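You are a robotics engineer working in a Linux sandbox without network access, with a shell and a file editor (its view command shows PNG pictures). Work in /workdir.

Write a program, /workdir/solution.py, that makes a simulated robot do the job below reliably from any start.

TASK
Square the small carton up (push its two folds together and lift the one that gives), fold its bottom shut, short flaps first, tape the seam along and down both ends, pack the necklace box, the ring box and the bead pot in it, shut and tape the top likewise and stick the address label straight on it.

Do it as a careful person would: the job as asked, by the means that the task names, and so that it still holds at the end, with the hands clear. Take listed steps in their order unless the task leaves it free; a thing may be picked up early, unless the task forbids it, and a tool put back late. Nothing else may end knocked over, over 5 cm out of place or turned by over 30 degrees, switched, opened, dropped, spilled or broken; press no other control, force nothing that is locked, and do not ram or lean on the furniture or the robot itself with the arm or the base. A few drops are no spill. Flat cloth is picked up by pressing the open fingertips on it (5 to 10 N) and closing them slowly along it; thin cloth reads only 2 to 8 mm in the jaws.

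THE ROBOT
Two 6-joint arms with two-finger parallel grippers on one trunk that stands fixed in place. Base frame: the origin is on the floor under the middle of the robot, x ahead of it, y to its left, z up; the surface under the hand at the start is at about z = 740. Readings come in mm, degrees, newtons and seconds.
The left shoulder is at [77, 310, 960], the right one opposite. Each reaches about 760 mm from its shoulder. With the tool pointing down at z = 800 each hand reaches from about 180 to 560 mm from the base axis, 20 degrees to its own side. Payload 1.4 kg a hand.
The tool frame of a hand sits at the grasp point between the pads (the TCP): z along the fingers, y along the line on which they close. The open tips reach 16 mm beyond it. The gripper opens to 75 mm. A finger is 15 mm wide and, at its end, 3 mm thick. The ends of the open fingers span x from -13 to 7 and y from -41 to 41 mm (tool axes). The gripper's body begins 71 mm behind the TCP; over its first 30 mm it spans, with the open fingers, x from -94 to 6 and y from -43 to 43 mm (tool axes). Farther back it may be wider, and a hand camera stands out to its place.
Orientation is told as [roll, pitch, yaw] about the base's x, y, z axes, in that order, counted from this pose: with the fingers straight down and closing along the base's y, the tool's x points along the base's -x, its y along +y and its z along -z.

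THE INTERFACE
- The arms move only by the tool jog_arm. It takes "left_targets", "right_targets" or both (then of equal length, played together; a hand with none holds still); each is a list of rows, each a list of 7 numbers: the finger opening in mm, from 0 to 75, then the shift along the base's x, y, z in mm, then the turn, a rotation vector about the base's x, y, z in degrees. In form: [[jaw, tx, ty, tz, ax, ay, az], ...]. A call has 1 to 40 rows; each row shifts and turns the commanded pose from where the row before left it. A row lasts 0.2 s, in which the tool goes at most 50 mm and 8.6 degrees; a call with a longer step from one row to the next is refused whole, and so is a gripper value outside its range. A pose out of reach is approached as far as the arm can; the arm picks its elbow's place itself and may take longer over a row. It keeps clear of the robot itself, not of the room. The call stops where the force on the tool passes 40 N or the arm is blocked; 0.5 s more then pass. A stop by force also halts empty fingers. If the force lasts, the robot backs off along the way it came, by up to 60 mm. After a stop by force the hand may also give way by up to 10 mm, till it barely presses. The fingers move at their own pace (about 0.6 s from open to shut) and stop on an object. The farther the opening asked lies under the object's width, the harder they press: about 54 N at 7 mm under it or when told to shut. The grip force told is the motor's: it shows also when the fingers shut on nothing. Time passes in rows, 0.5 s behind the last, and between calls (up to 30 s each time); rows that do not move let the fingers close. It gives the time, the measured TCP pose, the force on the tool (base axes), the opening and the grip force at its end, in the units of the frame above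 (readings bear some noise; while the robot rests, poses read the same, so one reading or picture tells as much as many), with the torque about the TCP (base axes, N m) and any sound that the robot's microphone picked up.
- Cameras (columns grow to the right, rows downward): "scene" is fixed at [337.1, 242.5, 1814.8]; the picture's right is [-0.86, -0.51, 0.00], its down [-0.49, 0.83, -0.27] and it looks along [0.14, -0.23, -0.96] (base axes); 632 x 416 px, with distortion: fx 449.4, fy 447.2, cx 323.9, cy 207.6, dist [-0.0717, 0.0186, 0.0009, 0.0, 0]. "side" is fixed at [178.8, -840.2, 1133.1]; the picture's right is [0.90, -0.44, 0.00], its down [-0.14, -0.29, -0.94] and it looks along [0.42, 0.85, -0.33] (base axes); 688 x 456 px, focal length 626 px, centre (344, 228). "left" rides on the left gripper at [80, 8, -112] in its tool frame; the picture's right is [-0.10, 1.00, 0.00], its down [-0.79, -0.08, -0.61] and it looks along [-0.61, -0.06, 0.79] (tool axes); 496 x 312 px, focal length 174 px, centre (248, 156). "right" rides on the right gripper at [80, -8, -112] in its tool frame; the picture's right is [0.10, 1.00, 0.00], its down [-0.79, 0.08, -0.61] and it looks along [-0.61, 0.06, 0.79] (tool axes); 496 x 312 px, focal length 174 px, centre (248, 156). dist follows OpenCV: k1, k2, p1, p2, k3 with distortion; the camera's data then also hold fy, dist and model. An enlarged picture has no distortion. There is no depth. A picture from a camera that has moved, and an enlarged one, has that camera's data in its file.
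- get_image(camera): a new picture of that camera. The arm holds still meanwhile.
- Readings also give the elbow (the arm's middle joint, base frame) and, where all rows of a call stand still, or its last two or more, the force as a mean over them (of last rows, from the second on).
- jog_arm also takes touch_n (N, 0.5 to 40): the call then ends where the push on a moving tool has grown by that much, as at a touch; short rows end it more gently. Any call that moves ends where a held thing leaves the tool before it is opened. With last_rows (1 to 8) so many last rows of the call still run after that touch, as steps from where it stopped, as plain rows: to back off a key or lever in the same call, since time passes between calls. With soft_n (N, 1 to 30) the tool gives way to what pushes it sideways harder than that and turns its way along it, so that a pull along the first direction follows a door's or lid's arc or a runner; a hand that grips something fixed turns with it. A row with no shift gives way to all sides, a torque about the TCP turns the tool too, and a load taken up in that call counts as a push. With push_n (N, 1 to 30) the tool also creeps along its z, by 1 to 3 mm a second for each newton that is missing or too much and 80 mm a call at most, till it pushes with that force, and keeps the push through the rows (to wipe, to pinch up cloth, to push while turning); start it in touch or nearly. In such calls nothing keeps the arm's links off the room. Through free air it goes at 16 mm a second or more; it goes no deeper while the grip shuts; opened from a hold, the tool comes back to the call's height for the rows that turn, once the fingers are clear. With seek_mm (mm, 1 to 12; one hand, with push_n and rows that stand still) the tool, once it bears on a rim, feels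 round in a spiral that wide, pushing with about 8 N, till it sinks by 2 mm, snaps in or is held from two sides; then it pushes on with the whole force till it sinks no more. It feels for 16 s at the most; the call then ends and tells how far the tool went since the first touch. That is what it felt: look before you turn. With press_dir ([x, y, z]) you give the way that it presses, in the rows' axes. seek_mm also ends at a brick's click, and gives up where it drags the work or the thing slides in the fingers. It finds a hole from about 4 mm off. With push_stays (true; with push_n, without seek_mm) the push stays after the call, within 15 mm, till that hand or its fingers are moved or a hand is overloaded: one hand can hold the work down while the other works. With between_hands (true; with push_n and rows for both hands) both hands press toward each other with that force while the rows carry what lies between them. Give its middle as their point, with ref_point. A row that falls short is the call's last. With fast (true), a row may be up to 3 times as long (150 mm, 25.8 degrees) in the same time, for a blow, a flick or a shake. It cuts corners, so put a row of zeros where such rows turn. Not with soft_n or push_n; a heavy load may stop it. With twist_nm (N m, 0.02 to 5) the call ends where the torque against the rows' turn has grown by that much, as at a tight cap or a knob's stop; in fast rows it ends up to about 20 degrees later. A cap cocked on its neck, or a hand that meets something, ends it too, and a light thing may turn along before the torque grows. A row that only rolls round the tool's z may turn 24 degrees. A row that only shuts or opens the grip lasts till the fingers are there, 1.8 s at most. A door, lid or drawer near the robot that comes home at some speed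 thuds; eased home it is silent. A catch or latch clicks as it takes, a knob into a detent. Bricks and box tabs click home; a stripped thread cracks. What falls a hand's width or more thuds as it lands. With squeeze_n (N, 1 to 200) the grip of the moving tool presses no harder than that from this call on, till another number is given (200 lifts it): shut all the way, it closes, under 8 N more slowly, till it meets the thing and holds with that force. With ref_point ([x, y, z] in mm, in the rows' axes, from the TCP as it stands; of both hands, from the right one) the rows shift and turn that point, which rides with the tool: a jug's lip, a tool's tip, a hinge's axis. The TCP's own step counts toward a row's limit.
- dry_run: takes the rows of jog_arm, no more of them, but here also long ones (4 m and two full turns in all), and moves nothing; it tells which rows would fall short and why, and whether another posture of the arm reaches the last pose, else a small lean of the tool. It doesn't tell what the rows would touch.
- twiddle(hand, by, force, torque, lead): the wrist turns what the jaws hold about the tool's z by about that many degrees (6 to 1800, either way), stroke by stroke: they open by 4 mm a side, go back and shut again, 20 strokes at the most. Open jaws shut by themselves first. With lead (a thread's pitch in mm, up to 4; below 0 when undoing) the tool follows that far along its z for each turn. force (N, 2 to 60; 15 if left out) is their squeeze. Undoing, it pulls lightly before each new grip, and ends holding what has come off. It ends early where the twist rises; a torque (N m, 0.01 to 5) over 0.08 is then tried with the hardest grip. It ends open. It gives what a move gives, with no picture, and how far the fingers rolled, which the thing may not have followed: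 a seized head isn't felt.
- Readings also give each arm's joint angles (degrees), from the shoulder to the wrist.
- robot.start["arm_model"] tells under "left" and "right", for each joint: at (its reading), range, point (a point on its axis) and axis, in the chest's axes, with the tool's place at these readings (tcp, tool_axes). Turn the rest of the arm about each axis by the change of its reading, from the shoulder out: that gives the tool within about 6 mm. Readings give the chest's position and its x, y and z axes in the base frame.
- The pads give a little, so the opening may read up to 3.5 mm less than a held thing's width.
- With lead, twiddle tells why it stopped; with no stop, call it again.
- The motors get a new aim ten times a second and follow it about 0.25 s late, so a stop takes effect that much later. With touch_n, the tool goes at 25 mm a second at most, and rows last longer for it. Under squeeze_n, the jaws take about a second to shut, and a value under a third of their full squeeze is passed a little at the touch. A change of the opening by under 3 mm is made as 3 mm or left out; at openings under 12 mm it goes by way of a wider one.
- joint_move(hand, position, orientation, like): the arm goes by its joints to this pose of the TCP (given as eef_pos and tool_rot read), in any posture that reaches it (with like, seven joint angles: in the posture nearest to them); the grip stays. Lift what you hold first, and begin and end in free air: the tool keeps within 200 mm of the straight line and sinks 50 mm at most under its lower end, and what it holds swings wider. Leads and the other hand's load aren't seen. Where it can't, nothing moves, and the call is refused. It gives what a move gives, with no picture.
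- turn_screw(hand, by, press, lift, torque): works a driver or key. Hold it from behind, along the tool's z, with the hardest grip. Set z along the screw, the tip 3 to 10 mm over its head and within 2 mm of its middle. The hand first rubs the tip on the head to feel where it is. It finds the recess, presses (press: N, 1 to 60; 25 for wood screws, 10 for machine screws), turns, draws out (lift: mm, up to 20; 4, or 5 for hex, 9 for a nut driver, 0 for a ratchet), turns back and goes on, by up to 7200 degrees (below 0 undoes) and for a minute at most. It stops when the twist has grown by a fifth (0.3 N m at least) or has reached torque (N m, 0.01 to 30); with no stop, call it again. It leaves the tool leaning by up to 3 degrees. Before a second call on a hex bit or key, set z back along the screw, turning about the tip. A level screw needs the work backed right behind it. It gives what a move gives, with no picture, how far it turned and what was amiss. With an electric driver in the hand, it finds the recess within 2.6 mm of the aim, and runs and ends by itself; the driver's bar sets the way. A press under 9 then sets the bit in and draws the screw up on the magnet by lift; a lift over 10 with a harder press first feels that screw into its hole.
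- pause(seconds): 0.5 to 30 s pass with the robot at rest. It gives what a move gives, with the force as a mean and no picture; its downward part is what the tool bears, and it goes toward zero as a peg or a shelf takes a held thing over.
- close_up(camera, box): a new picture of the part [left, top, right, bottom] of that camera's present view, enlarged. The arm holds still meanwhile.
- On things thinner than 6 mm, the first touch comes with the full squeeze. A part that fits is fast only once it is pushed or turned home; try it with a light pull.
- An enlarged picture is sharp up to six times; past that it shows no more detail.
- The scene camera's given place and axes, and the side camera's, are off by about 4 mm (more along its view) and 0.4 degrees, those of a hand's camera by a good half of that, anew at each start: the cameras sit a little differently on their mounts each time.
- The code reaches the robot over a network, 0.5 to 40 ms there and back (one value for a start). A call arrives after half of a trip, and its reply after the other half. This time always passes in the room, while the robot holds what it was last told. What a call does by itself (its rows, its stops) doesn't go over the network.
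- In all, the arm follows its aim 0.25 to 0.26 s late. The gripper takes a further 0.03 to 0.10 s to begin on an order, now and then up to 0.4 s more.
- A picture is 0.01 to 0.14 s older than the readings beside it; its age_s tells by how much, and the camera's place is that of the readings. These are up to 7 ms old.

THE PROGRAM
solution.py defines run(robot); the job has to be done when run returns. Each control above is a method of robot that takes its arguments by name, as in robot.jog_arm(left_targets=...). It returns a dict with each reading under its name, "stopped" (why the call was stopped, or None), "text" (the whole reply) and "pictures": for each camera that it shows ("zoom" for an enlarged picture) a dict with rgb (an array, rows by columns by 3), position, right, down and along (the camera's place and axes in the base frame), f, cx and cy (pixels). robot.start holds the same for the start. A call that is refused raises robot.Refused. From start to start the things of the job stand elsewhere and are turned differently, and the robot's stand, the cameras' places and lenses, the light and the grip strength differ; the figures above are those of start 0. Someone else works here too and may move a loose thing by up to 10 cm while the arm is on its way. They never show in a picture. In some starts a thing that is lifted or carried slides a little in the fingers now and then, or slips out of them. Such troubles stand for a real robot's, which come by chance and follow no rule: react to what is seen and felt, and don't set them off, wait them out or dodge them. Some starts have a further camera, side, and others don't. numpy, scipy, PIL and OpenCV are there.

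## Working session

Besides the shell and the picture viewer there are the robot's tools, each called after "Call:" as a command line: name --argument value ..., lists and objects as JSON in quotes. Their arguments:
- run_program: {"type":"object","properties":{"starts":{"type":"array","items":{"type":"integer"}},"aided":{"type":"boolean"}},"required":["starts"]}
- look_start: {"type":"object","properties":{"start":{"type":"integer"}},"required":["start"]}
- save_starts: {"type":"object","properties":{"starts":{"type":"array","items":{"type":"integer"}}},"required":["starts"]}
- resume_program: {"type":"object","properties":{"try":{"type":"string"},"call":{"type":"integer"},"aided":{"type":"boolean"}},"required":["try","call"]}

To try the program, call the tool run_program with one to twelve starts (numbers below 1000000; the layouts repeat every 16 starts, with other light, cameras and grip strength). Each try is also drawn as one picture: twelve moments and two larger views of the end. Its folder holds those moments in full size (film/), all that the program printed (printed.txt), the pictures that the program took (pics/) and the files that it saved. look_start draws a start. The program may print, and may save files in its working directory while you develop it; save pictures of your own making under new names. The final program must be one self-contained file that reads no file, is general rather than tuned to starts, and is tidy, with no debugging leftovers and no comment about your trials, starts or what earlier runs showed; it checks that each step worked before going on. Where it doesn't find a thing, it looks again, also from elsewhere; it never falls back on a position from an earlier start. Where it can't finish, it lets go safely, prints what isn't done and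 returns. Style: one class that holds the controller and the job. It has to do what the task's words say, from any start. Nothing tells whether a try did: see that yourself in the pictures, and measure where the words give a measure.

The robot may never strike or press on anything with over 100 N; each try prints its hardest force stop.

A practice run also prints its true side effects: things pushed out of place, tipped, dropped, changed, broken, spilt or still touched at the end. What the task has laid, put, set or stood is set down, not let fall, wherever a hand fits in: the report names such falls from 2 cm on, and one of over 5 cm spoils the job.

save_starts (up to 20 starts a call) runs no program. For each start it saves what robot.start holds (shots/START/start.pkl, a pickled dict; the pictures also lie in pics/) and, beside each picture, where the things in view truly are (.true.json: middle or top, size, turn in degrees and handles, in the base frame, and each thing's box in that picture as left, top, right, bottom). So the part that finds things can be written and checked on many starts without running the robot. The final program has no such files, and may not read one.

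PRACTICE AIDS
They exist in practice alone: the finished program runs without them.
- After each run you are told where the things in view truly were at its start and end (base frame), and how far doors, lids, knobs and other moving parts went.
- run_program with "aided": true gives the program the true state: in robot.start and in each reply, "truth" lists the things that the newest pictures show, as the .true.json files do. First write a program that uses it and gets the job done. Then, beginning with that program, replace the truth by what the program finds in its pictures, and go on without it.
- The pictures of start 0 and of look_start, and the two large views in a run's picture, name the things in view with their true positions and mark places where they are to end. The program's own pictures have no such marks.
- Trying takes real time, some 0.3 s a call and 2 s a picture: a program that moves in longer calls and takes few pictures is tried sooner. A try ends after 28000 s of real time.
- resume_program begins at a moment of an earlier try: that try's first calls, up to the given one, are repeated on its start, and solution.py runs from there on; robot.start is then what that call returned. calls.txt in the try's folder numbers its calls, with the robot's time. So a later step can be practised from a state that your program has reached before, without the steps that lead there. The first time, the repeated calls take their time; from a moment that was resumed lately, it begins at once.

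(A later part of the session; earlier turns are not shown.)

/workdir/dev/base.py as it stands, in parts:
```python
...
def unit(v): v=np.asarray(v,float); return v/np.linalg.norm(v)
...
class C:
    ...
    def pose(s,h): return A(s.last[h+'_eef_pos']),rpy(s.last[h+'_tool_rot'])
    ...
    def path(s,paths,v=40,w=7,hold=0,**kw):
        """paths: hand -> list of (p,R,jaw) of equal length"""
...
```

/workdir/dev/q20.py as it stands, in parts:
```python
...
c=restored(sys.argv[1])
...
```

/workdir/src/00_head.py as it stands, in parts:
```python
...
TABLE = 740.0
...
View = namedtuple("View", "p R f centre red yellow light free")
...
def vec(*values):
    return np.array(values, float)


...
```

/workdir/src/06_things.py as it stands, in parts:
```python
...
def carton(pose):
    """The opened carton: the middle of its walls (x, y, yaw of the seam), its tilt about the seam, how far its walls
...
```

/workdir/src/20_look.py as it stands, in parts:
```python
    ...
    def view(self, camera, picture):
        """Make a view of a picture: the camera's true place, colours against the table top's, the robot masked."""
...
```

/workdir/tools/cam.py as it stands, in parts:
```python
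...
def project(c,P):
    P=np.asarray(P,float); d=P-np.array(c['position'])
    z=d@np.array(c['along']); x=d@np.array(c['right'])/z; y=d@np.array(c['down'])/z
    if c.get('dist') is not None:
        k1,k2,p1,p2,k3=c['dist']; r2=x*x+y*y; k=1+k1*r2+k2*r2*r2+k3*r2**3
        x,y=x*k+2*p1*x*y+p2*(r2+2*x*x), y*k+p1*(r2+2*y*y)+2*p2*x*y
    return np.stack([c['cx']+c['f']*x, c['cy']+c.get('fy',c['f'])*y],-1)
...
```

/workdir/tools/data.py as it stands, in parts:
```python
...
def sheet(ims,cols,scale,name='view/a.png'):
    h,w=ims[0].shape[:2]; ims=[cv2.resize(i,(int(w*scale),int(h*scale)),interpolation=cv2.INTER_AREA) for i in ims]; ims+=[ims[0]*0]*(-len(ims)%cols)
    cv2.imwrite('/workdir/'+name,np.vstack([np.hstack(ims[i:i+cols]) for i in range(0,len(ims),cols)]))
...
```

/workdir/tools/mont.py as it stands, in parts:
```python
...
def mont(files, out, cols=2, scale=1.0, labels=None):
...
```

View /workdir/view/a.png

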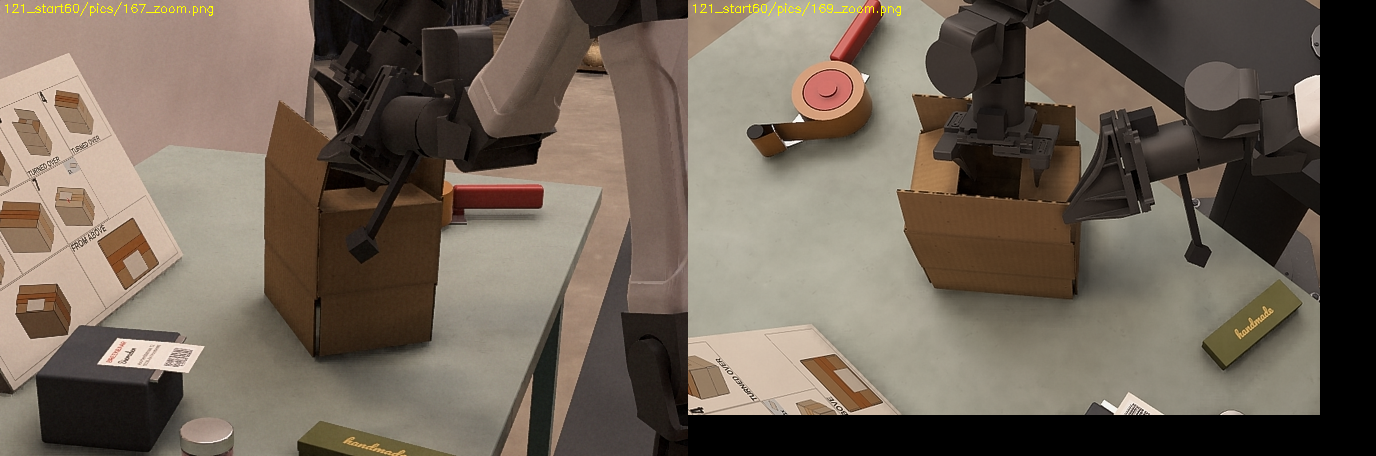

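```bash
cd /workdir && cat tools/hv.py; cat src/05_sight.py; ls runs/1*/v*.pkl | wc -l
```

```text
exec(open('/workdir/tools/fake.py').read().split("fit=lambda")[0])
import sys,glob; sys.path.insert(0,'/workdir/tools'); from pics import table
def ck_before(run,call):
    r,s=run.split('/')[-1].split('_start'); ns=[int(f.split('_')[-1][:-4]) for f in glob.glob(f'/workdir/ck/{r}_{s}_*.pkl')]
    return f'{r}_{s}_{max(n for n in ns if n<=call)}'
def load_view(run,call):
    c=restored(ck_before(run,call)); c.__class__=Packer; f=f'{run}/pics/'+dict(table(run))[call]; cam=f.split('_')[-1][:-4]
    j=json.load(open(f[:-3]+'json')); pic={k:np.array(j[k]) for k in ('position','right','down','along')}
    pic.update(f=j.get('f',j.get('focal')),cx=j['cx'],cy=j['cy'],rgb=cv2.imread(f)[...,::-1])
    if cam in SIDE:
        s=SIDE[cam]; M=Rotation.from_matrix(np.column_stack([(-0.1*s,1,0),(-0.79,-0.08*s,-0.61),(-0.61,-0.06*s,0.79)])).as_matrix()
        R=np.column_stack([pic[k] for k in ('right','down','along')])@M.T; p=pic['position']-R@vec(80,8*s,-112)
        c.read[cam+'_eef_pos']=p; c.read[cam+'_tool_rot']=Rotation.from_matrix(R@DOWN.T).as_euler('xyz',degrees=True)
    return c,Packer.view(c,'scene' if cam=='zoom' else cam,pic)
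# -------------------------------------------------------------------- pictures

def project(view, points):
    local = (points - view.p) @ view.R
    return local[..., :2] / np.maximum(local[..., 2:], 5) * view.f + view.centre


def on_level(view, pixel, z=TABLE):
    """The point at a height that a pixel shows."""
    ray = view.R @ vec(*(pixel - view.centre) / view.f, 1)
    return view.p + ray * (z - view.p[2]) / ray[2]


def nudged(view, change):
    """The same picture, as taken by a camera that is shifted and turned."""
    return view._replace(p=view.p + change[:3], R=turn(change[3:]) @ view.R)


def sample(view, image, points):
    """The values of an image at a sheet of points in the room."""
    where = (project(view, points) - 0.5).astype(np.float32)
    return cv2.remap(image.astype(np.float32), where[..., 0], where[..., 1], cv2.INTER_LINEAR)


def silhouette(view, parts, window=None, fine=1):
    """The share of each pixel that convex parts cover; the window is (left, top, columns, rows, pixel size)."""
    left, top, columns, rows, size = window or (0, 0, *view.light.shape[::-1], 1)
    canvas = np.zeros((rows * fine, columns * fine), np.uint8)
    for part in parts:
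        points = np.clip((project(view, part) - (left, top)) * fine / size - 0.5, -8000, 8000)
        cv2.fillConvexPoly(canvas, cv2.convexHull(np.round(points * 16).astype(np.int32)), 255, cv2.LINE_8, 4)
    return cv2.resize(canvas, (columns, rows), interpolation=cv2.INTER_AREA).astype(np.float32) / 255


def search(sight, shape, guess, yaws, region):
    """The pose, within a region of the table, at which a shape covers a mask best."""
    view, mask, known = sight
    rows, columns = np.array(mask.shape) // 2
    evidence = cv2.resize((mask * known + 0.3 * ~known).astype(np.float32), (columns, rows), interpolation=cv2.INTER_AREA)
    allowed = silhouette(view, region, (0, 0, columns, rows, 2)) > 0
    anchor = project(view, vec(*guess[:2], TABLE))
    best = (-np.inf, guess)
    for yaw in yaws:
        parts = shape([*guess[:2], yaw, *guess[3:]])
        radius = min(int(np.abs(project(view, np.vstack(parts)) - anchor).max() / 2) + 5, columns)
        cover = silhouette(view, parts, (*(anchor - 2 * radius - 1), 2 * radius + 1, 2 * radius + 1, 2))
        rim = cv2.dilate(cover, np.ones((7, 7))) - cover
        score = cv2.filter2D(evidence, -1, cover / (cover.sum() + 1) - 0.5 * rim / (rim.sum() + 1), borderType=cv2.BORDER_CONSTANT)
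        _, top, _, pixel = cv2.minMaxLoc(np.where(allowed, score, -1))
        if top > best[0]:
            best = (top, [*on_level(view, 2 * vec(*pixel) + 1)[:2], yaw, *guess[3:]])
    return vec(*best[1])


def fit(sights, shape, guess, spread, blurs=(7, 4, 2, 1, 1), moved=lambda view, x: view):
    """Fit the silhouette of shape(x) to masks; a sight is a view, a mask and where that mask can be trusted.

    Those numbers of x that have no spread are kept. Gives x, its information matrix, and the share of the silhouette that is wrong
    or could not be seen."""
    guess, spread = np.array(guess, float), np.maximum(np.pad(spread, (0, len(guess) - len(spread))), 1e-6)
    crops = []
    for view, mask, known in sights:
        points = project(view, np.vstack(shape(guess)))
        extent = np.ptp(points, axis=0).max()
        low = np.maximum(points.min(axis=0) - 0.25 * extent - 6, 0).astype(int)
        high = np.minimum(points.max(axis=0) + 0.25 * extent + 6, mask.shape[::-1]).astype(int)
        size = max(1, round((high - low).max() / 220))
        columns, rows = (high - low) // size
        if min(columns, rows) > 8:
            cut = np.s_[low[1]:low[1] + rows * size, low[0]:low[0] + columns * size]
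            crops.append((view, (*low, columns, rows, size), *(
                cv2.resize(image[cut].astype(np.float32), (columns, rows), interpolation=cv2.INTER_AREA)
                for image in (mask * known, known))))
    if not crops:
        return guess, np.diag(spread ** -2), 1.0

    def misfit(x, blur):
        parts = shape(x)
        return np.concatenate([
            cv2.GaussianBlur(silhouette(moved(view, x), parts, window, 4) * known - mask, (0, 0), blur)
            [::blur, ::blur].ravel() for view, window, mask, known in crops]) * blur ** 1.5

    x, free = guess.copy(), spread > 1e-5
    for blur in blurs:
        for _ in range(3):
            miss, steps = misfit(x, blur), spread * 0.02 * (blur + 1)
            slopes = np.column_stack([misfit(x + step, blur) - misfit(x - step, blur) if step.max() > 1e-5 else 0 * miss
                                      for step in np.diag(steps)]) / (2 * steps)
            information = slopes.T @ slopes + np.diag(spread ** -2)
            x -= free * np.linalg.solve(information, slopes.T @ miss + (x - guess) / spread ** 2)
    wrong = seen = whole = 0.0
    for view, window, mask, known in crops:
        cover = silhouette(moved(view, x), shape(x), window, 4)
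        close = cv2.blur(cover, (max(window[2:4]) // 10,) * 2) > 0.01
        wrong += np.abs(cover * known - mask)[close].sum()
        seen, whole = seen + (cover * known).sum(), whole + cover.sum()
    return x, information, wrong / seen if seen > 0.3 * whole > 0 else 1.0


652
```

```bash
cd /workdir && cat tools/env.py; cat > dev/f1.py <<'E'
exec(open('/workdir/tools/env.py').read())
import pickle,glob,sys,time
def load(f):
    v,poses,truth,top=pickle.load(open(f,'rb')); v=View(*v); return v._replace(red=v.red.astype('f'),yellow=v.yellow.astype('f'),light=v.light.astype('f')),poses,truth,top
if __name__=='__main__':
    sys.path.insert(0,'tools'); from mont import mont
    ims=[];lab=[]
    for f in sys.argv[1:]:
        v,poses,truth,top=load(f); p=poses['carton']; c=project(v,vec(*p[:2],TABLE+110)).astype(int)
        im=np.clip(np.exp(v.light)*230,0,255).astype(np.uint8); im=np.pad(im,100)[c[1]:c[1]+200,c[0]:c[0]+200]
        ims.append(cv2.cvtColor(im,cv2.COLOR_GRAY2BGR)); lab.append(f[5:]+str(p[5:].astype(int)))
    mont(ims,'view/a.png',5,1.6,lab)
E
python3 dev/f1.py runs/112_start60/v{093,103,124,150}.pkl runs/112_start58/v{143,164}.pkl runs/112_start53/v{169,216}.pkl $(ls runs/112_start30/v*.pkl | sed -n '5,6p;16,22p' | head -7)
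```

```text
import glob
src=''.join(open(f).read() for f in sorted(glob.glob('/workdir/src/[0-8]*.py')))
exec(src)
np.set_printoptions(precision=1, suppress=True, linewidth=170)
```

View /workdir/view/a.png

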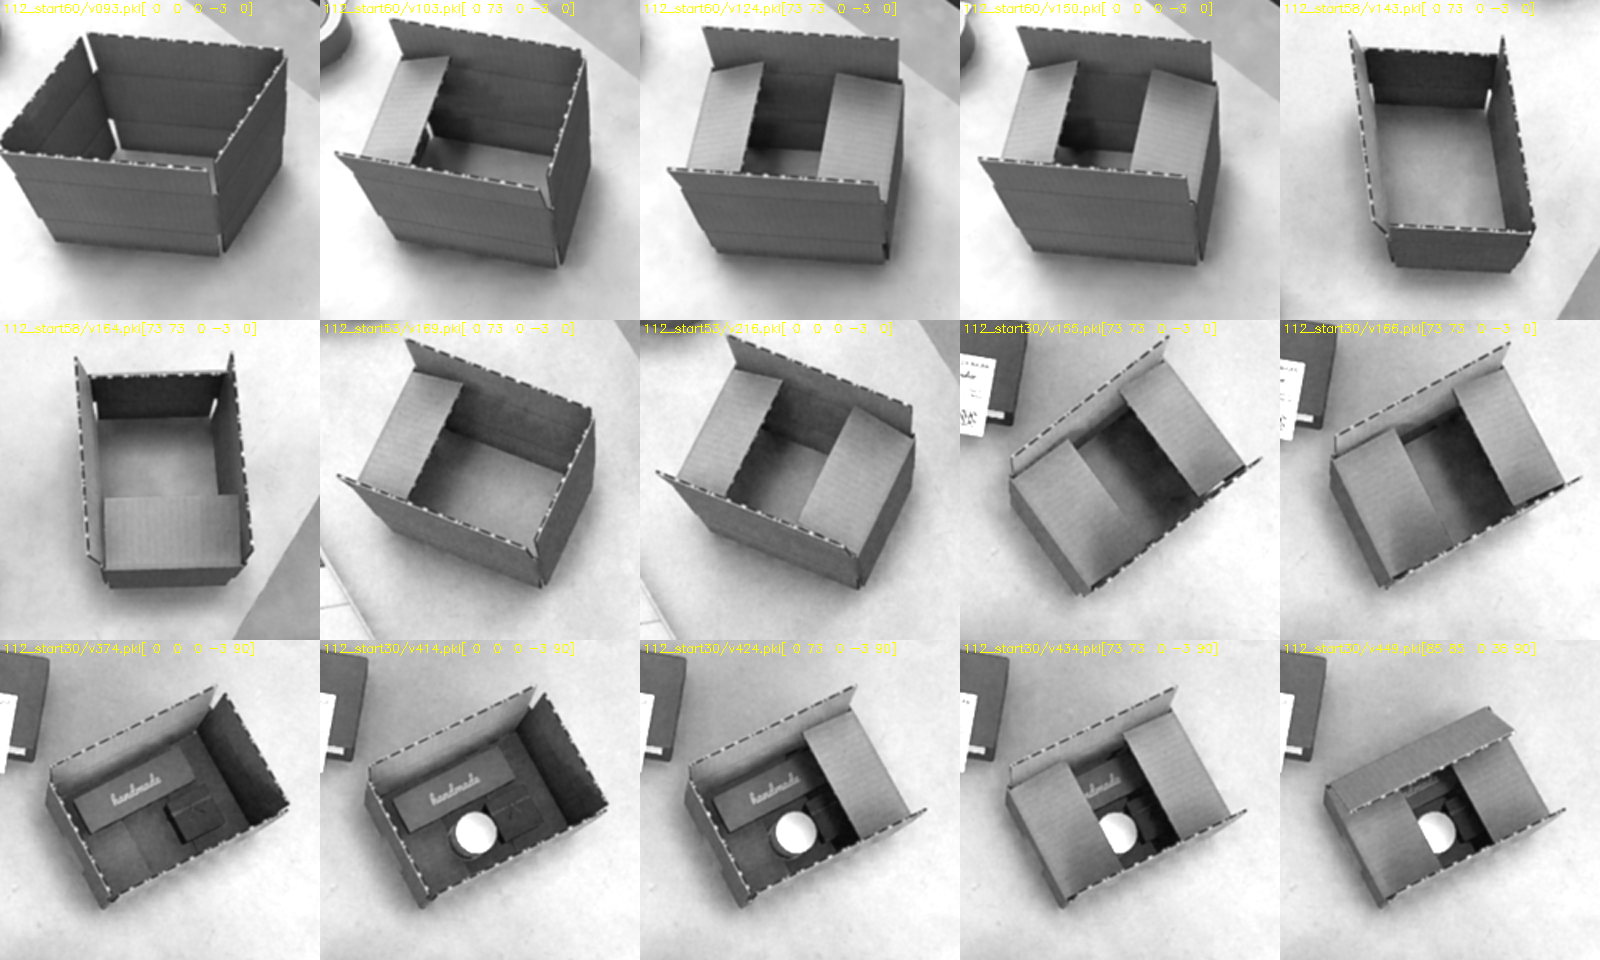

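```bash
cd /workdir && cat > dev/f2.py <<'E'
exec(open('/workdir/dev/f1.py').read().split("if __name__")[0])
def edge_strength(view, a, b):
    """How clearly the picture shows an edge near the line between two points."""
    a, b = project(view, np.array([a, b]))
    normal = unit(vec(b[1] - a[1], a[0] - b[0]) + 1e-9)
    where = (np.linspace(a, b, 24)[2:-2, None] + np.arange(-2.5, 2.6, 0.5)[:, None] * normal - 0.5).astype(np.float32)
    tones = [cv2.remap(tone, where[..., 0], where[..., 1], cv2.INTER_LINEAR) for tone in (view.light, 2 * view.red)]
    steps = np.hypot(*[tone[:, 3:] - tone[:, :-3] for tone in tones])
    return np.minimum(steps, CAP).mean(axis=0).max()/CAP
CAP=0.15
def flaps(view, pose):
    out=[];sc=[]
    for k in range(4):
        A=np.arange(-12, 97, 3) if k<2 else np.arange(-12,61,3)
        S=[]
        for angle in A:
            trial=vec(*pose); trial[5+k]=angle
            (h0,h1),(t0,t1)=carton(trial)[3*k+1].reshape(2,2,4,3).mean(axis=2)
            S.append(2*edge_strength(view,t0,t1)+edge_strength(view,(h0+t0)/2,t0)*.5+edge_strength(view,(h1+t1)/2,t1)*.5)
        S=np.array(S); out.append(A[S.argmax()]); th=45 if k<2 else 20; sc.append(S[A>=th].max()-S[A<th].max())
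    return np.array(out),np.array(sc)
if __name__=='__main__':
  n=0
  for f in sorted(glob.glob('runs/11[2-9]_*/v*.pkl')+glob.glob('runs/106_*/v*.pkl')):
    try: v,poses,truth,top=load(f)
    except Exception: continue
    p=poses.get('carton')
    if p is None or p[3]>45 or p[7]>80: continue
    a,s=flaps(v,p); n+=1
    want=np.array([p[5]>45,p[6]>45,p[7]>20,p[8]>20]); bad=(s>0)!=want
    if p[8]>20: bad[:2]=False
    if bad.any() or (np.abs(s)<0.15)[2*(p[8]>20):].any(): print(f[5:],p[5:].astype(int),a,np.round(s*100).astype(int),'BAD'*int(bad.any()))
  print(n)
E
time python3 dev/f2.py > /tmp/f2.txt; wc -l /tmp/f2.txt; grep -c BAD /tmp/f2.txt; tail -1 /tmp/f2.txt; awk 'NR%3==0' /tmp/f2.txt | head -50
```

```text
118 /tmp/f2.txt
67
261
106_start30/v169.pkl [86 86 39 36  0] [-6 96 45 36] [-30  12  12  11] 
106_start32/v152.pkl [73 73  0 -3  0] [69  6  0  0] [   7    0  -96 -113] BAD
106_start35/v162.pkl [73 73  0 -3  0] [84  9 -3 -6] [   4   -7 -110 -118] BAD
106_start35/v409.pkl [ 0  0  0 -3 90] [ 0  0  0 33] [-93 -77 -74  25] BAD
106_start36/v295.pkl [ 0  0  0 -3 90] [ 0  0  0 -3] [-161  -10 -172 -185] 
106_start36/v390.pkl [ 0  0  0 -3 90] [-3  0  0  3] [ -92    0 -130 -118] 
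106_start36/v458.pkl [73 73  0 -3 90] [66 24  0 -3] [ 132    0 -173 -186] BAD
106_start40/v404.pkl [ 0 73  0 -3 90] [-3 66  0 -3] [-118   14 -150 -154] 
106_start47/v117.pkl [ 0 73  0 -3  0] [-3 72  0 -6] [-185   14 -133 -191] 
106_start49/v114.pkl [ 0 73  0 -3  0] [-3 15  0  0] [-198   -8 -190 -103] BAD
106_start49/v163.pkl [86 86 39 36  0] [84 93 42 39] [14 40 37  8] 
106_start49/v246.pkl [86 86 39 36  0] [ 0 96 39 39] [-10  29  98   8] 
106_start50/v144.pkl [86 86 39 36  0] [87 96 42 39] [82 57 71  5] 
106_start59/v114.pkl [ 0  0  0 -3  0] [-3  3 -3 15] [-195  -14 -172  -24] 
106_start59/v146.pkl [ 0 73  0 -3  0] [-3 18  0 -3] [-208  -17 -178 -189] BAD
106_start59/v457.pkl [ 0 73  0 -3 90] [-6 15  0 -6] [-143    0 -127  -87] BAD
112_start30/v134.pkl [ 0 73  0 -3  0] [-3 15  0 -3] [-187   -5 -184  -83] BAD
112_start30/v166.pkl [73 73  0 -3  0] [66 15  0 -3] [  39   -5 -179 -166] BAD
112_start30/v473.pkl [86 86 39 36 90] [-6 93 39  9] [-41   6  20  -1] BAD
112_start32/v167.pkl [73 73  0 -3  0] [78  6  0  0] [   1    0  -98 -125] BAD
112_start32/v331.pkl [ 0  0  0 -3 90] [0 0 3 0] [ -91 -203   -1 -115] 
112_start32/v445.pkl [ 0  0  0 -3 90] [ 0  0 33  0] [-104  -80   10  -50] BAD
112_start32/v504.pkl [86 86 39 36 90] [ 9  3 39 39] [-30 -45  47  14] 
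112_start49/v128.pkl [ 0 73  0 -3  0] [-3 15  0 -3] [-186   -8 -194 -103] BAD
112_start49/v188.pkl [86 86 39 36  0] [ 0 96 36 33] [-2 34 65  2] 
112_start53/v237.pkl [ 0  0  0 -3  0] [72 66 -3 -6] [  10   41  -95 -173] BAD
112_start54/v131.pkl [ 0 73  0 -3  0] [-3 27  0 -6] [ -95   -4 -154 -199] BAD
112_start54/v309.pkl [ 0  0  0 -3 90] [-3  3  0 -3] [-172   -4 -198 -137] 
112_start54/v388.pkl [73 73  0 -3 90] [60 66 -3 -3] [ 145    1 -182 -191] 
112_start57/v153.pkl [ 0 73  0 -3  0] [ 0 24  0 -3] [ -73  -17 -135 -222] BAD
112_start57/v432.pkl [73 73  0 -3 90] [60 69  0 -3] [  42   15 -165 -195] 
112_start57/v482.pkl [86 86 39 36 90] [90 93 36 -3] [ 48  36  38 -25] BAD
112_start58/v164.pkl [73 73  0 -3  0] [96 15  0 -6] [   5  -24 -123 -195] BAD
112_start60/v162.pkl [ 0  0  0 -3  0] [-3 60 -3 -6] [ -32   41  -62 -110] BAD
112_start67/v157.pkl [ 0 73  0 -3  0] [ 3  3 -3 -6] [-182  -38  -50  -79] BAD
112_start67/v217.pkl [86 86 39 36  0] [ 90  84  39 -12] [ 46 101  58 -25] BAD
112_start67/v427.pkl [73 73  0 -3 90] [  9   0  -3 -12] [  -3  -16  -41 -142] BAD
114_start60/v227.pkl [73 73  0 -3  0] [ 0 12  0 15] [ -9 -13 -30  -1] BAD
116_start60/v228.pkl [73 73  0 -3  0] [ 3  9  0 12] [-41 -31 -44 -22] BAD
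real	0m22.914s
user	0m21.803s
sys	0m0.595s
```

```bash
cd /workdir && cat > dev/f2.py <<'E'
exec(open('/workdir/dev/f1.py').read().split("if __name__")[0])
CAP,MID,W=float(sys.argv[1]),float(sys.argv[2]),int(sys.argv[3])
def drawing(view, pose):
    """The carton's edges as a camera sees them."""
    faces = np.array(carton(pose)).reshape(4, 3, 2, 2, 4, 3).mean(axis=4)
    sheets=[]
    for (wall, upper, lower), angle in zip(faces, pose[5:9]):
        foot = wall[0] if pose[9] else lower[1]
        sheets += [((wall[1, 0], *foot, wall[1, 1]), False), ((upper[0, 0], *upper[1], upper[0, 1]), angle > 25)]
    canvas = np.zeros(view.light.shape, np.uint8)
    for points, closed in sorted(sheets, key=lambda sheet: np.mean(sheet[0], axis=0)[2]):
        outline = np.round((project(view, np.array(points)) - 0.5) * 16).astype(np.int32)
        cv2.fillConvexPoly(canvas, outline, 0, cv2.LINE_8, 4)
        cv2.polylines(canvas, [outline], bool(closed), 1, W, cv2.LINE_8, 4)
    return canvas > 0
def edges(view):
    k=np.ones((3,3),np.uint8)
    g=np.hypot(*[cv2.morphologyEx(t,cv2.MORPH_GRADIENT,k) for t in (view.light,2*view.red)])
    return (np.minimum(g/CAP,1)-MID)*view.free
def flaps(view, pose):
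    E=edges(view); pose=vec(*pose); sc=np.zeros(4)
    for _ in range(2):
      for k in (3,2,1,0):
        A=np.arange(-12, 97, 4) if k<2 else np.arange(-12,61,4)
        S=[]
        for angle in A:
            pose[5+k]=angle; S.append(E[drawing(view,pose)].sum())
        S=np.array(S); pose[5+k]=A[S.argmax()]; th=45 if k<2 else 20; sc[k]=S[A>=th].max()-S[A<th].max()
    return pose[5:9].astype(int),sc
if __name__=='__main__':
  n=0
  for f in sorted(glob.glob('runs/11[2-9]_*/v*.pkl')+glob.glob('runs/106_*/v*.pkl')):
    try: v,poses,truth,top=load(f)
    except Exception: continue
    p=poses.get('carton')
    if p is None or p[3]>45 or p[7]>80: continue
    a,s=flaps(v,p); n+=1
    want=np.array([p[5]>45,p[6]>45,p[7]>20,p[8]>20]); bad=(s>0)!=want
    if p[8]>20: bad[:2]=False
    if bad.any() or (np.abs(s)<15)[2*(p[8]>20):].any(): print(f[5:],p[5:].astype(int),a,np.round(s).astype(int),'BAD'*int(bad.any()))
  print(n)
E
for a in "0.2 0.5 3" "0.15 0.5 2"; do (python3 dev/f2.py $a > "/tmp/f2_$a.txt" &) ; done; sleep 75; for f in /tmp/f2_*; do echo $f; wc -l < "$f"; grep -c BAD "$f"; tail -1 "$f"; done; head -70 "/tmp/f2_0.2 0.5 3.txt"
```

```text
/tmp/f2_0.15 0.5 2.txt
94
68
261
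/tmp/f2_0.2 0.5 3.txt
47
37
261
106_start36/v126.pkl [ 0  0  0 -3  0] [ 0 68  0  4] [-203    2 -194 -107] BAD
106_start36/v136.pkl [ 0 73  0 -3  0] [ 0 72  0 -4] [ -11  193 -290 -162] 
106_start36/v295.pkl [ 0  0  0 -3 90] [ 0 56  0 -4] [-218   35 -283 -269] BAD
106_start36/v334.pkl [ 0  0  0 -3 90] [ 0 56  0 -4] [-166   27 -266 -134] BAD
106_start36/v354.pkl [ 0  0  0 -3 90] [ 0 56  0 -4] [ -80   15 -164  -68] BAD
106_start36/v390.pkl [ 0  0  0 -3 90] [ 0 52  0 -4] [-105   20 -147  -95] BAD
106_start36/v438.pkl [ 0  0  0 -3 90] [ 0 56  0 -4] [-102   35  -86  -94] BAD
106_start40/v337.pkl [ 0  0  0 -3 90] [ 0  0  0 -4] [-271 -107 -198   -4] 
106_start40/v373.pkl [ 0  0  0 -3 90] [ 0  0  0 56] [-221 -202 -142   20] BAD
106_start40/v394.pkl [ 0  0  0 -3 90] [ 0  0  0 60] [-286 -216 -167    2] BAD
112_start30/v336.pkl [ 0  0  0 -3 90] [ 0 28  0 -4] [ -60 -290   -5 -251] 
112_start30/v374.pkl [ 0  0  0 -3 90] [ 0 28 48 -4] [ -49 -240    6 -252] BAD
112_start30/v414.pkl [ 0  0  0 -3 90] [ 0 28 40 -4] [ -49 -224   31 -252] BAD
112_start32/v369.pkl [ 0  0  0 -3 90] [ 0  0  0 44] [-156 -324 -205   24] BAD
112_start32/v407.pkl [ 0  0  0 -3 90] [ 0  0  0 36] [-154 -220 -139  101] BAD
112_start32/v445.pkl [ 0  0  0 -3 90] [ 0  0  0 36] [-131 -188  -68   91] BAD
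112_start53/v159.pkl [ 0  0  0 -3  0] [ 0  0  0 -4] [-248  -13 -151 -368] 
112_start53/v216.pkl [ 0  0  0 -3  0] [76 64  0 -4] [ 210  117 -118 -519] BAD
112_start53/v225.pkl [ 0  0  0 -3  0] [80 64  0 -4] [ 135   83 -114 -384] BAD
112_start53/v237.pkl [ 0  0  0 -3  0] [76 64  0 -4] [ 111   75 -102 -362] BAD
112_start53/v249.pkl [ 0  0  0 -3  0] [76 64  0 -4] [ 133   67  -83 -369] BAD
112_start53/v261.pkl [ 0  0  0 -3  0] [76 64  0 -4] [ 135   76 -127 -405] BAD
112_start54/v121.pkl [ 0  0  0 -3  0] [ 0  0  0 -4] [-379   -1 -384 -346] 
112_start54/v345.pkl [ 0  0  0 -3 90] [ 0 52  0 -4] [-188    5 -250 -381] BAD
112_start54/v368.pkl [ 0  0  0 -3 90] [ 0 52  0 -4] [-224   17 -174 -379] BAD
112_start57/v335.pkl [ 0  0  0  0 90] [0 0 0 0] [-310  -14 -261 -302] 
112_start57/v372.pkl [ 0  0  0  0 90] [ 0 48  0 -4] [-254   17 -154 -258] BAD
112_start57/v412.pkl [ 0  0  0  0 90] [ 0 48  0 -4] [-249   28 -126 -287] BAD
112_start58/v143.pkl [ 0 73  0 -3  0] [ 0 48  0 -8] [-359    8 -282 -440] 
112_start58/v154.pkl [ 0 73  0 -3  0] [ 0 28  0 -8] [-371  -10 -323 -451] BAD
112_start58/v164.pkl [73 73  0 -3  0] [80 28  0 -4] [ 151  -19 -346 -490] BAD
112_start58/v175.pkl [73 73  0 -3  0] [76 28  0 -4] [ 180  -15 -368 -497] BAD
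112_start60/v150.pkl [ 0  0  0 -3  0] [80 56 28 -4] [  73   95   32 -377] BAD
112_start60/v162.pkl [ 0  0  0 -3  0] [84 56 28 -4] [  82   93   33 -410] BAD
112_start60/v174.pkl [ 0  0  0 -3  0] [80 60 28 -4] [  88   94   24 -417] BAD
112_start60/v186.pkl [ 0  0  0 -3  0] [84 56 28 -4] [  71  101   35 -410] BAD
112_start61/v164.pkl [ 0  0  0 -3  0] [ 0 48  0 -4] [-150   26 -157  -56] BAD
112_start67/v349.pkl [ 0  0  0 -3 90] [ 0 -4  0 -4] [-218 -129  -15 -217] 
112_start67/v386.pkl [ 0  0  0 -3 90] [ 0  0 48 -8] [-247  -80   20 -262] BAD
112_start67/v407.pkl [ 0  0  0 -3 90] [ 0  0 48 -8] [-191 -101   74 -202] BAD
112_start67/v417.pkl [ 0 73  0 -3 90] [ 0 80 -4 -8] [-198  213   -7 -297] 
112_start67/v427.pkl [73 73  0 -3 90] [68 72 32 -8] [ 203  174   26 -368] BAD
114_start60/v216.pkl [73 73  0 -3  0] [84 96  0 20] [ 108  149 -183  200] BAD
114_start60/v227.pkl [73 73  0 -3  0] [84 92  0 20] [114 167 -86 190] BAD
115_start60/v229.pkl [73 73  0 -3  0] [84 92  0 20] [  98  154 -159  218] BAD
115_start60/v240.pkl [73 73  0 -3  0] [84 96  0 20] [102 160 -88 252] BAD
261
```

```bash
cd /workdir && grep -n "stage\|STAGES" src/*.py | cut -c1-170; cat src/30_goods.py src/55_pack.py
```

```text
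src/06_things.py:110:STAGES = np.array([(0, 0, 0, -3), (0, 73, 0, -3), (73, 73, 0, -3), (85, 85, 0, 36), (86, 86, 39, 36), (90, 90, 90, 90)], float)
src/50_carton.py:13:    def stage(self):
src/50_carton.py:15:        return int(norm(STAGES - self.poses["carton"][5:9]).argmin())
src/50_carton.py:17:    def reach_stage(self, stage):
src/50_carton.py:18:        self.expect(skewed=0, **dict(zip(("left", "right", "near", "far"), STAGES[stage])))
src/50_carton.py:105:        self.reach_stage(1 if hand == "right" else 2)
src/50_carton.py:133:        self.reach_stage(3 if side == 1 else 4)
src/60_tape.py:152:        self.reach_stage(5)
src/80_job.py:20:        (tilt, skewed, lower), stage = self.poses["carton"][[3, 4, 9]].round(), self.stage()
src/80_job.py:27:        if tilt or not (self.seams or stage or self.stands_at(folding)):
src/80_job.py:40:        elif stage < 2:
src/80_job.py:41:            hand = ("right", "left")[stage]
src/80_job.py:43:        elif stage < 4:
src/80_job.py:44:            place, what, action = folding, f"fold the {end}'s {('far', 'near')[stage - 2]} flap", partial(self.fold_long, 5 - 2 * stage)
    # ---------------------------------------------------------------- handling the goods

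    def grips(self, hand, name, pose, depth, tilts=range(-40, 41, 8), offsets=(0,)):
        """The ways to grip one of the goods, the best first, each with how much room it leaves."""
        _, width, height = size_of(name, pose)
        depth = 28 if pose[3] else min(depth, height - 7)
        others = self.others(name, "flat carton" * bool(pose[3]))
        found = []
        for yaw, tilt, offset in product(pose[2] + np.arange(0, 360, period_of(name, pose)), tilts, offsets):
            point = vec(*pose[:2], TABLE + height - depth) - level(yaw) * offset * (not pose[3])
            way = touch(point, grasp_axes(level(yaw), tilt), width + 20)
            ways = [way._replace(p=way.p + Z * up) for up in (0, 30, 70)]
            free = min(self.ease(hand, ways, others), min(self.hand_points(hand, *way[:3])[:, 2]) - TABLE + 2)
            found.append((min(free, 6) + 0.2 * min(self.ease(hand, ways), 20) - 0.03 * abs(tilt) - 0.08 * abs(offset), free, way))
        return [grip[1:] for grip in sorted(found, key=lambda grip: -grip[0])]

    def pick(self, hand, name, plan):
        """Grip one of the goods where it is seen and lift it a little; plan(pose) gives the grip and what is to follow."""
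        for _ in range(6):
            way = plan(self.poses[name])[0]
            self.travel(hand, way._replace(p=way.p + Z * 70, jaw=75))
            if not self.is_there(hand, name, 15):
                continue
            pose = self.poses[name]
            way, sequel = plan(pose)
            if norm(way.p + Z * 70 - self.way[hand].p) > 15 or norm(turn_vector(way.R @ self.way[hand].R.T)) > 20:
                continue
            self.go(hand, way._replace(p=way.p + Z * 55))
            miss = self.settle(hand, way._replace(p=way.p + Z * 35))
            if not self.is_there(hand, name, 12):
                continue
            self.go(hand, way._replace(p=way.p + miss), speed=80, rest=1)
            self.go(hand, self.shifted(hand, jaw=0), rest=5, squeeze_n=15)
            if np.abs(self.width(hand) + 1 - size_of(name, pose)).min() < 4:
                self.take(hand, name, pose)
                self.go(hand, self.shifted(hand, Z * 12), speed=60)
                return sequel
            self.let_go(hand, 75)
            self.go(hand, self.shifted(hand, Z * 70))
        raise Trouble(f"the {name} can't be gripped")

    def take(self, hand, name, pose):
        """Note that a hand holds a thing that it has gripped on the table."""
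        p, R = self.pose(hand)
        self.know(name, pose)
        self.held[hand] = (np.vstack([corners(block) for block in self.things[name]]) - p) @ R
        self.taken[hand] = name, pose, self.way[hand]
        self.know(name, None)

    def shift(self, name, spots):
        """Carry one of the goods to the first spot, of those that spots(pose) gives, that suits."""
        others = self.others(name)

        def plan(hand, pose):
            grips, goals = self.grips(hand, name, pose, 22, offsets=(0, 30, -30)[:3 if name == "necklace box" else 1]), spots(pose)
            for need, (free, grip) in product((5, 1), grips[:6]):
                for goal in goals if free >= need else ():
                    T = turn(Z, goal[2] - pose[2])
                    way = Way(vec(*goal[:2], 0) + T @ (grip.p - vec(*pose[:2], 0)), T @ grip.R, grip.jaw - 4, NONE, NONE)
                    if self.ease(hand, [way, way._replace(p=way.p + Z * 70)], others) > need:
                        return grip, (goal, way._replace(jaw=0))
            raise Trouble(f"there is no way to move the {name}")

        hand = max(SIDE, key=lambda hand: min(self.grips(hand, name, self.poses[name], 19)[0][0], 6 if hand == "left" else 5))
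        self.park(OTHER[hand])
        self.set_down(hand, name, *self.pick(hand, name, lambda pose: plan(hand, pose)))

    def set_down(self, hand, name, pose, way):
        self.travel(hand, way._replace(p=way.p + Z * 14), upright=True)
        self.go(hand, way._replace(p=way.p + self.settle(hand, way._replace(p=way.p + Z * 8)), force=-Z), speed=30, rest=1)
        self.let_go(hand, min(self.width(hand) + 17, 75))
        self.know(name, pose)
        self.go(hand, self.shifted(hand, Z * 70))

    def let_go(self, hand, jaw):
        self.go(hand, self.shifted(hand, jaw=jaw), rest=3, squeeze_n=200)
        self.held[hand] = np.zeros((0, 3))
        self.taken.pop(hand, None)

    def vacant(self, name, pose, margin):
        """Whether a thing would stand well on the table and apart from all other things."""
        block = around(np.vstack(KINDS[name].shape(pose)), pose[2])
        points = block.p + grid(np.linspace(-1, 1, 7), (-1, 0, 1), (-1,)) * block.half @ block.R.T + Z * 4
        return min(map(self.inland, points)) > 12 and self.gap(points, self.others(name)) > margin

    def shared_spots(self, name, pose):
        """Free spots that both hands reach."""
        goals = [vec(*goal, pose[3]) for goal in grid(range(300, 481, 20), range(-20, 121, 20), pose[2] + np.arange(-90, 91, 30))]
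        goals.sort(key=lambda goal: norm((goal[:3] - (380, 35, pose[2])) * vec(1, 1, 0.2)))
        return [goal for goal in goals if self.vacant(name, goal, 25)]

    @staticmethod
    def in_zone(zone, name, pose):
        return outside(zone, around(np.vstack(KINDS[name].shape(pose)), pose[2])) < 25

    def in_the_way(self, zone):
        """Those of the goods that stand close to some points on the table."""
        return [name for name in GOODS if name in self.poses and self.in_zone(zone, name, self.poses[name])]

    def clear_away(self, zone):
        """Put the goods aside that are in the way; what the left hand doesn't reach, the right one brings nearer to it."""
        wide = grown(zone, 6)
        for _ in range(7):
            if not self.in_the_way(zone):
                return
            name = max(self.in_the_way(zone), key=lambda name: self.grips("left", name, self.poses[name], 19)[0][0])

            def spots(pose):
                goals = [vec(*goal, pose[3]) for goal in grid(range(300, 560, 20), range(100, 460, 20), pose[2] + vec(0, -45, 45))]
                goals.sort(key=lambda goal: norm((goal - pose)[:3] * vec(1, 1, 0.3)) + 0.5 * norm(goal[:2] - (330, 120)))
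                goals = [goal for goal in goals if self.vacant(name, goal, 32) and not self.in_zone(wide, name, goal)]
                return goals + self.shared_spots(name, pose)

            self.shift(name, spots)
        raise Trouble("the goods can't be put aside")


    def pack(self, name):
        """Set one of the goods on the carton's floor with the right hand; the left one brings it within reach."""
        stow = GOODS[name]

        def grip(pose):
            return self.grips("right", name, pose, stow.depth, (stow.tilt,), (stow.offset,))[0]

        def plan(pose):
            room, way = grip(pose)
            if room < 1:
                raise Trouble(f"the {name} is out of reach")
            return way, way.p + way.R @ TIP - vec(*pose[:2], TABLE)

        if grip(self.poses[name])[0] < 4:
            self.shift(name, lambda pose: [goal for goal in self.shared_spots(name, pose)[:90] if grip(goal)[0] > 8])
        self.park("left")
        height = self.pick("right", name, plan)[2]
        middle, seam, across = self.frame()

        def way(up, aside, lean, jaw=0.0):
            point = middle + seam * (stow.along - stow.side * stow.offset) + across * aside + Z * (8 + height + up)
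            return touch(point, grasp_axes(stow.side * seam, stow.tilt, stow.side * lean), jaw)

        path = ((192, 8, 16), (140, 8, 10), (90, 0.3 * stow.across, 2), (38, 0.4 * stow.across, 0),
                *((up, stow.across, stow.lean) for up in (33, 8)))
        self.travel("right", way(*path[0]), upright=True)
        self.confirm()
        self.go("right", [way(*step) for step in path], speed=70, rest=1)
        self.go("right", way(0, *path[-1][1:])._replace(force=-Z), speed=30, rest=1)
        jaw = self.width("right") + 10
        self.let_go("right", jaw)
        self.go("right", [way(*step, jaw) for step in path[::-1]], speed=90)
        if not self.packed_in(name):
            raise Trouble(f"the {name} isn't seen in the carton")

    def packed_in(self, name):
        """Look into the carton for one of the goods, and note it if it is there."""
        x, y, yaw = self.poses["carton"][:3]
        kind, stow = KINDS[name], GOODS[name]
        view = self.look_at("right", vec(x, y, TABLE + 40), 300, heights=(82, 88))
        floor, mouth = placed([grid((-100, 100), (-70, 70), (z,)) for z in (8, 175)], x, y, yaw)

        def shape(pose, name=name):
            return [part + Z * 8 for part in KINDS[name].shape(pose)]

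        others = [grown(part, 3) for other, pose in self.packed.items() for part in shape(pose, other)]
        known = view.free & (silhouette(view, [mouth]) > 0) & (silhouette(view, others) == 0)
        sight = view, kind.colour(view) * (1 - card_colour(view)), known
        place = placed([vec(stow.along, stow.across, 0)], x, y, yaw)[0][:2]
        guesses = [search(sight, shape, (*place, yaw, tilt), yaw + np.arange(-45, 46 + tilt, 15), [floor]) for tilt in (0, 90)]
        pose, _, misfit = min((fit([sight], shape, guess, (12, 12, 6)) for guess in guesses), key=lambda found: found[2])
        log('inside', name, (pose[:3] - (x, y, yaw)) @ turn(Z, yaw), pose[3], misfit)
        if misfit < 0.5:
            self.packed[name] = pose
        return misfit < 0.5

    def recover(self, name):
        """Find a thing that has slipped out of the hand: in the open carton, or else on the table."""
        if not (name in GOODS and self.seams and self.poses["carton"][-1] and self.packed_in(name)):
            self.park("right")
            self.hunt(name)
```

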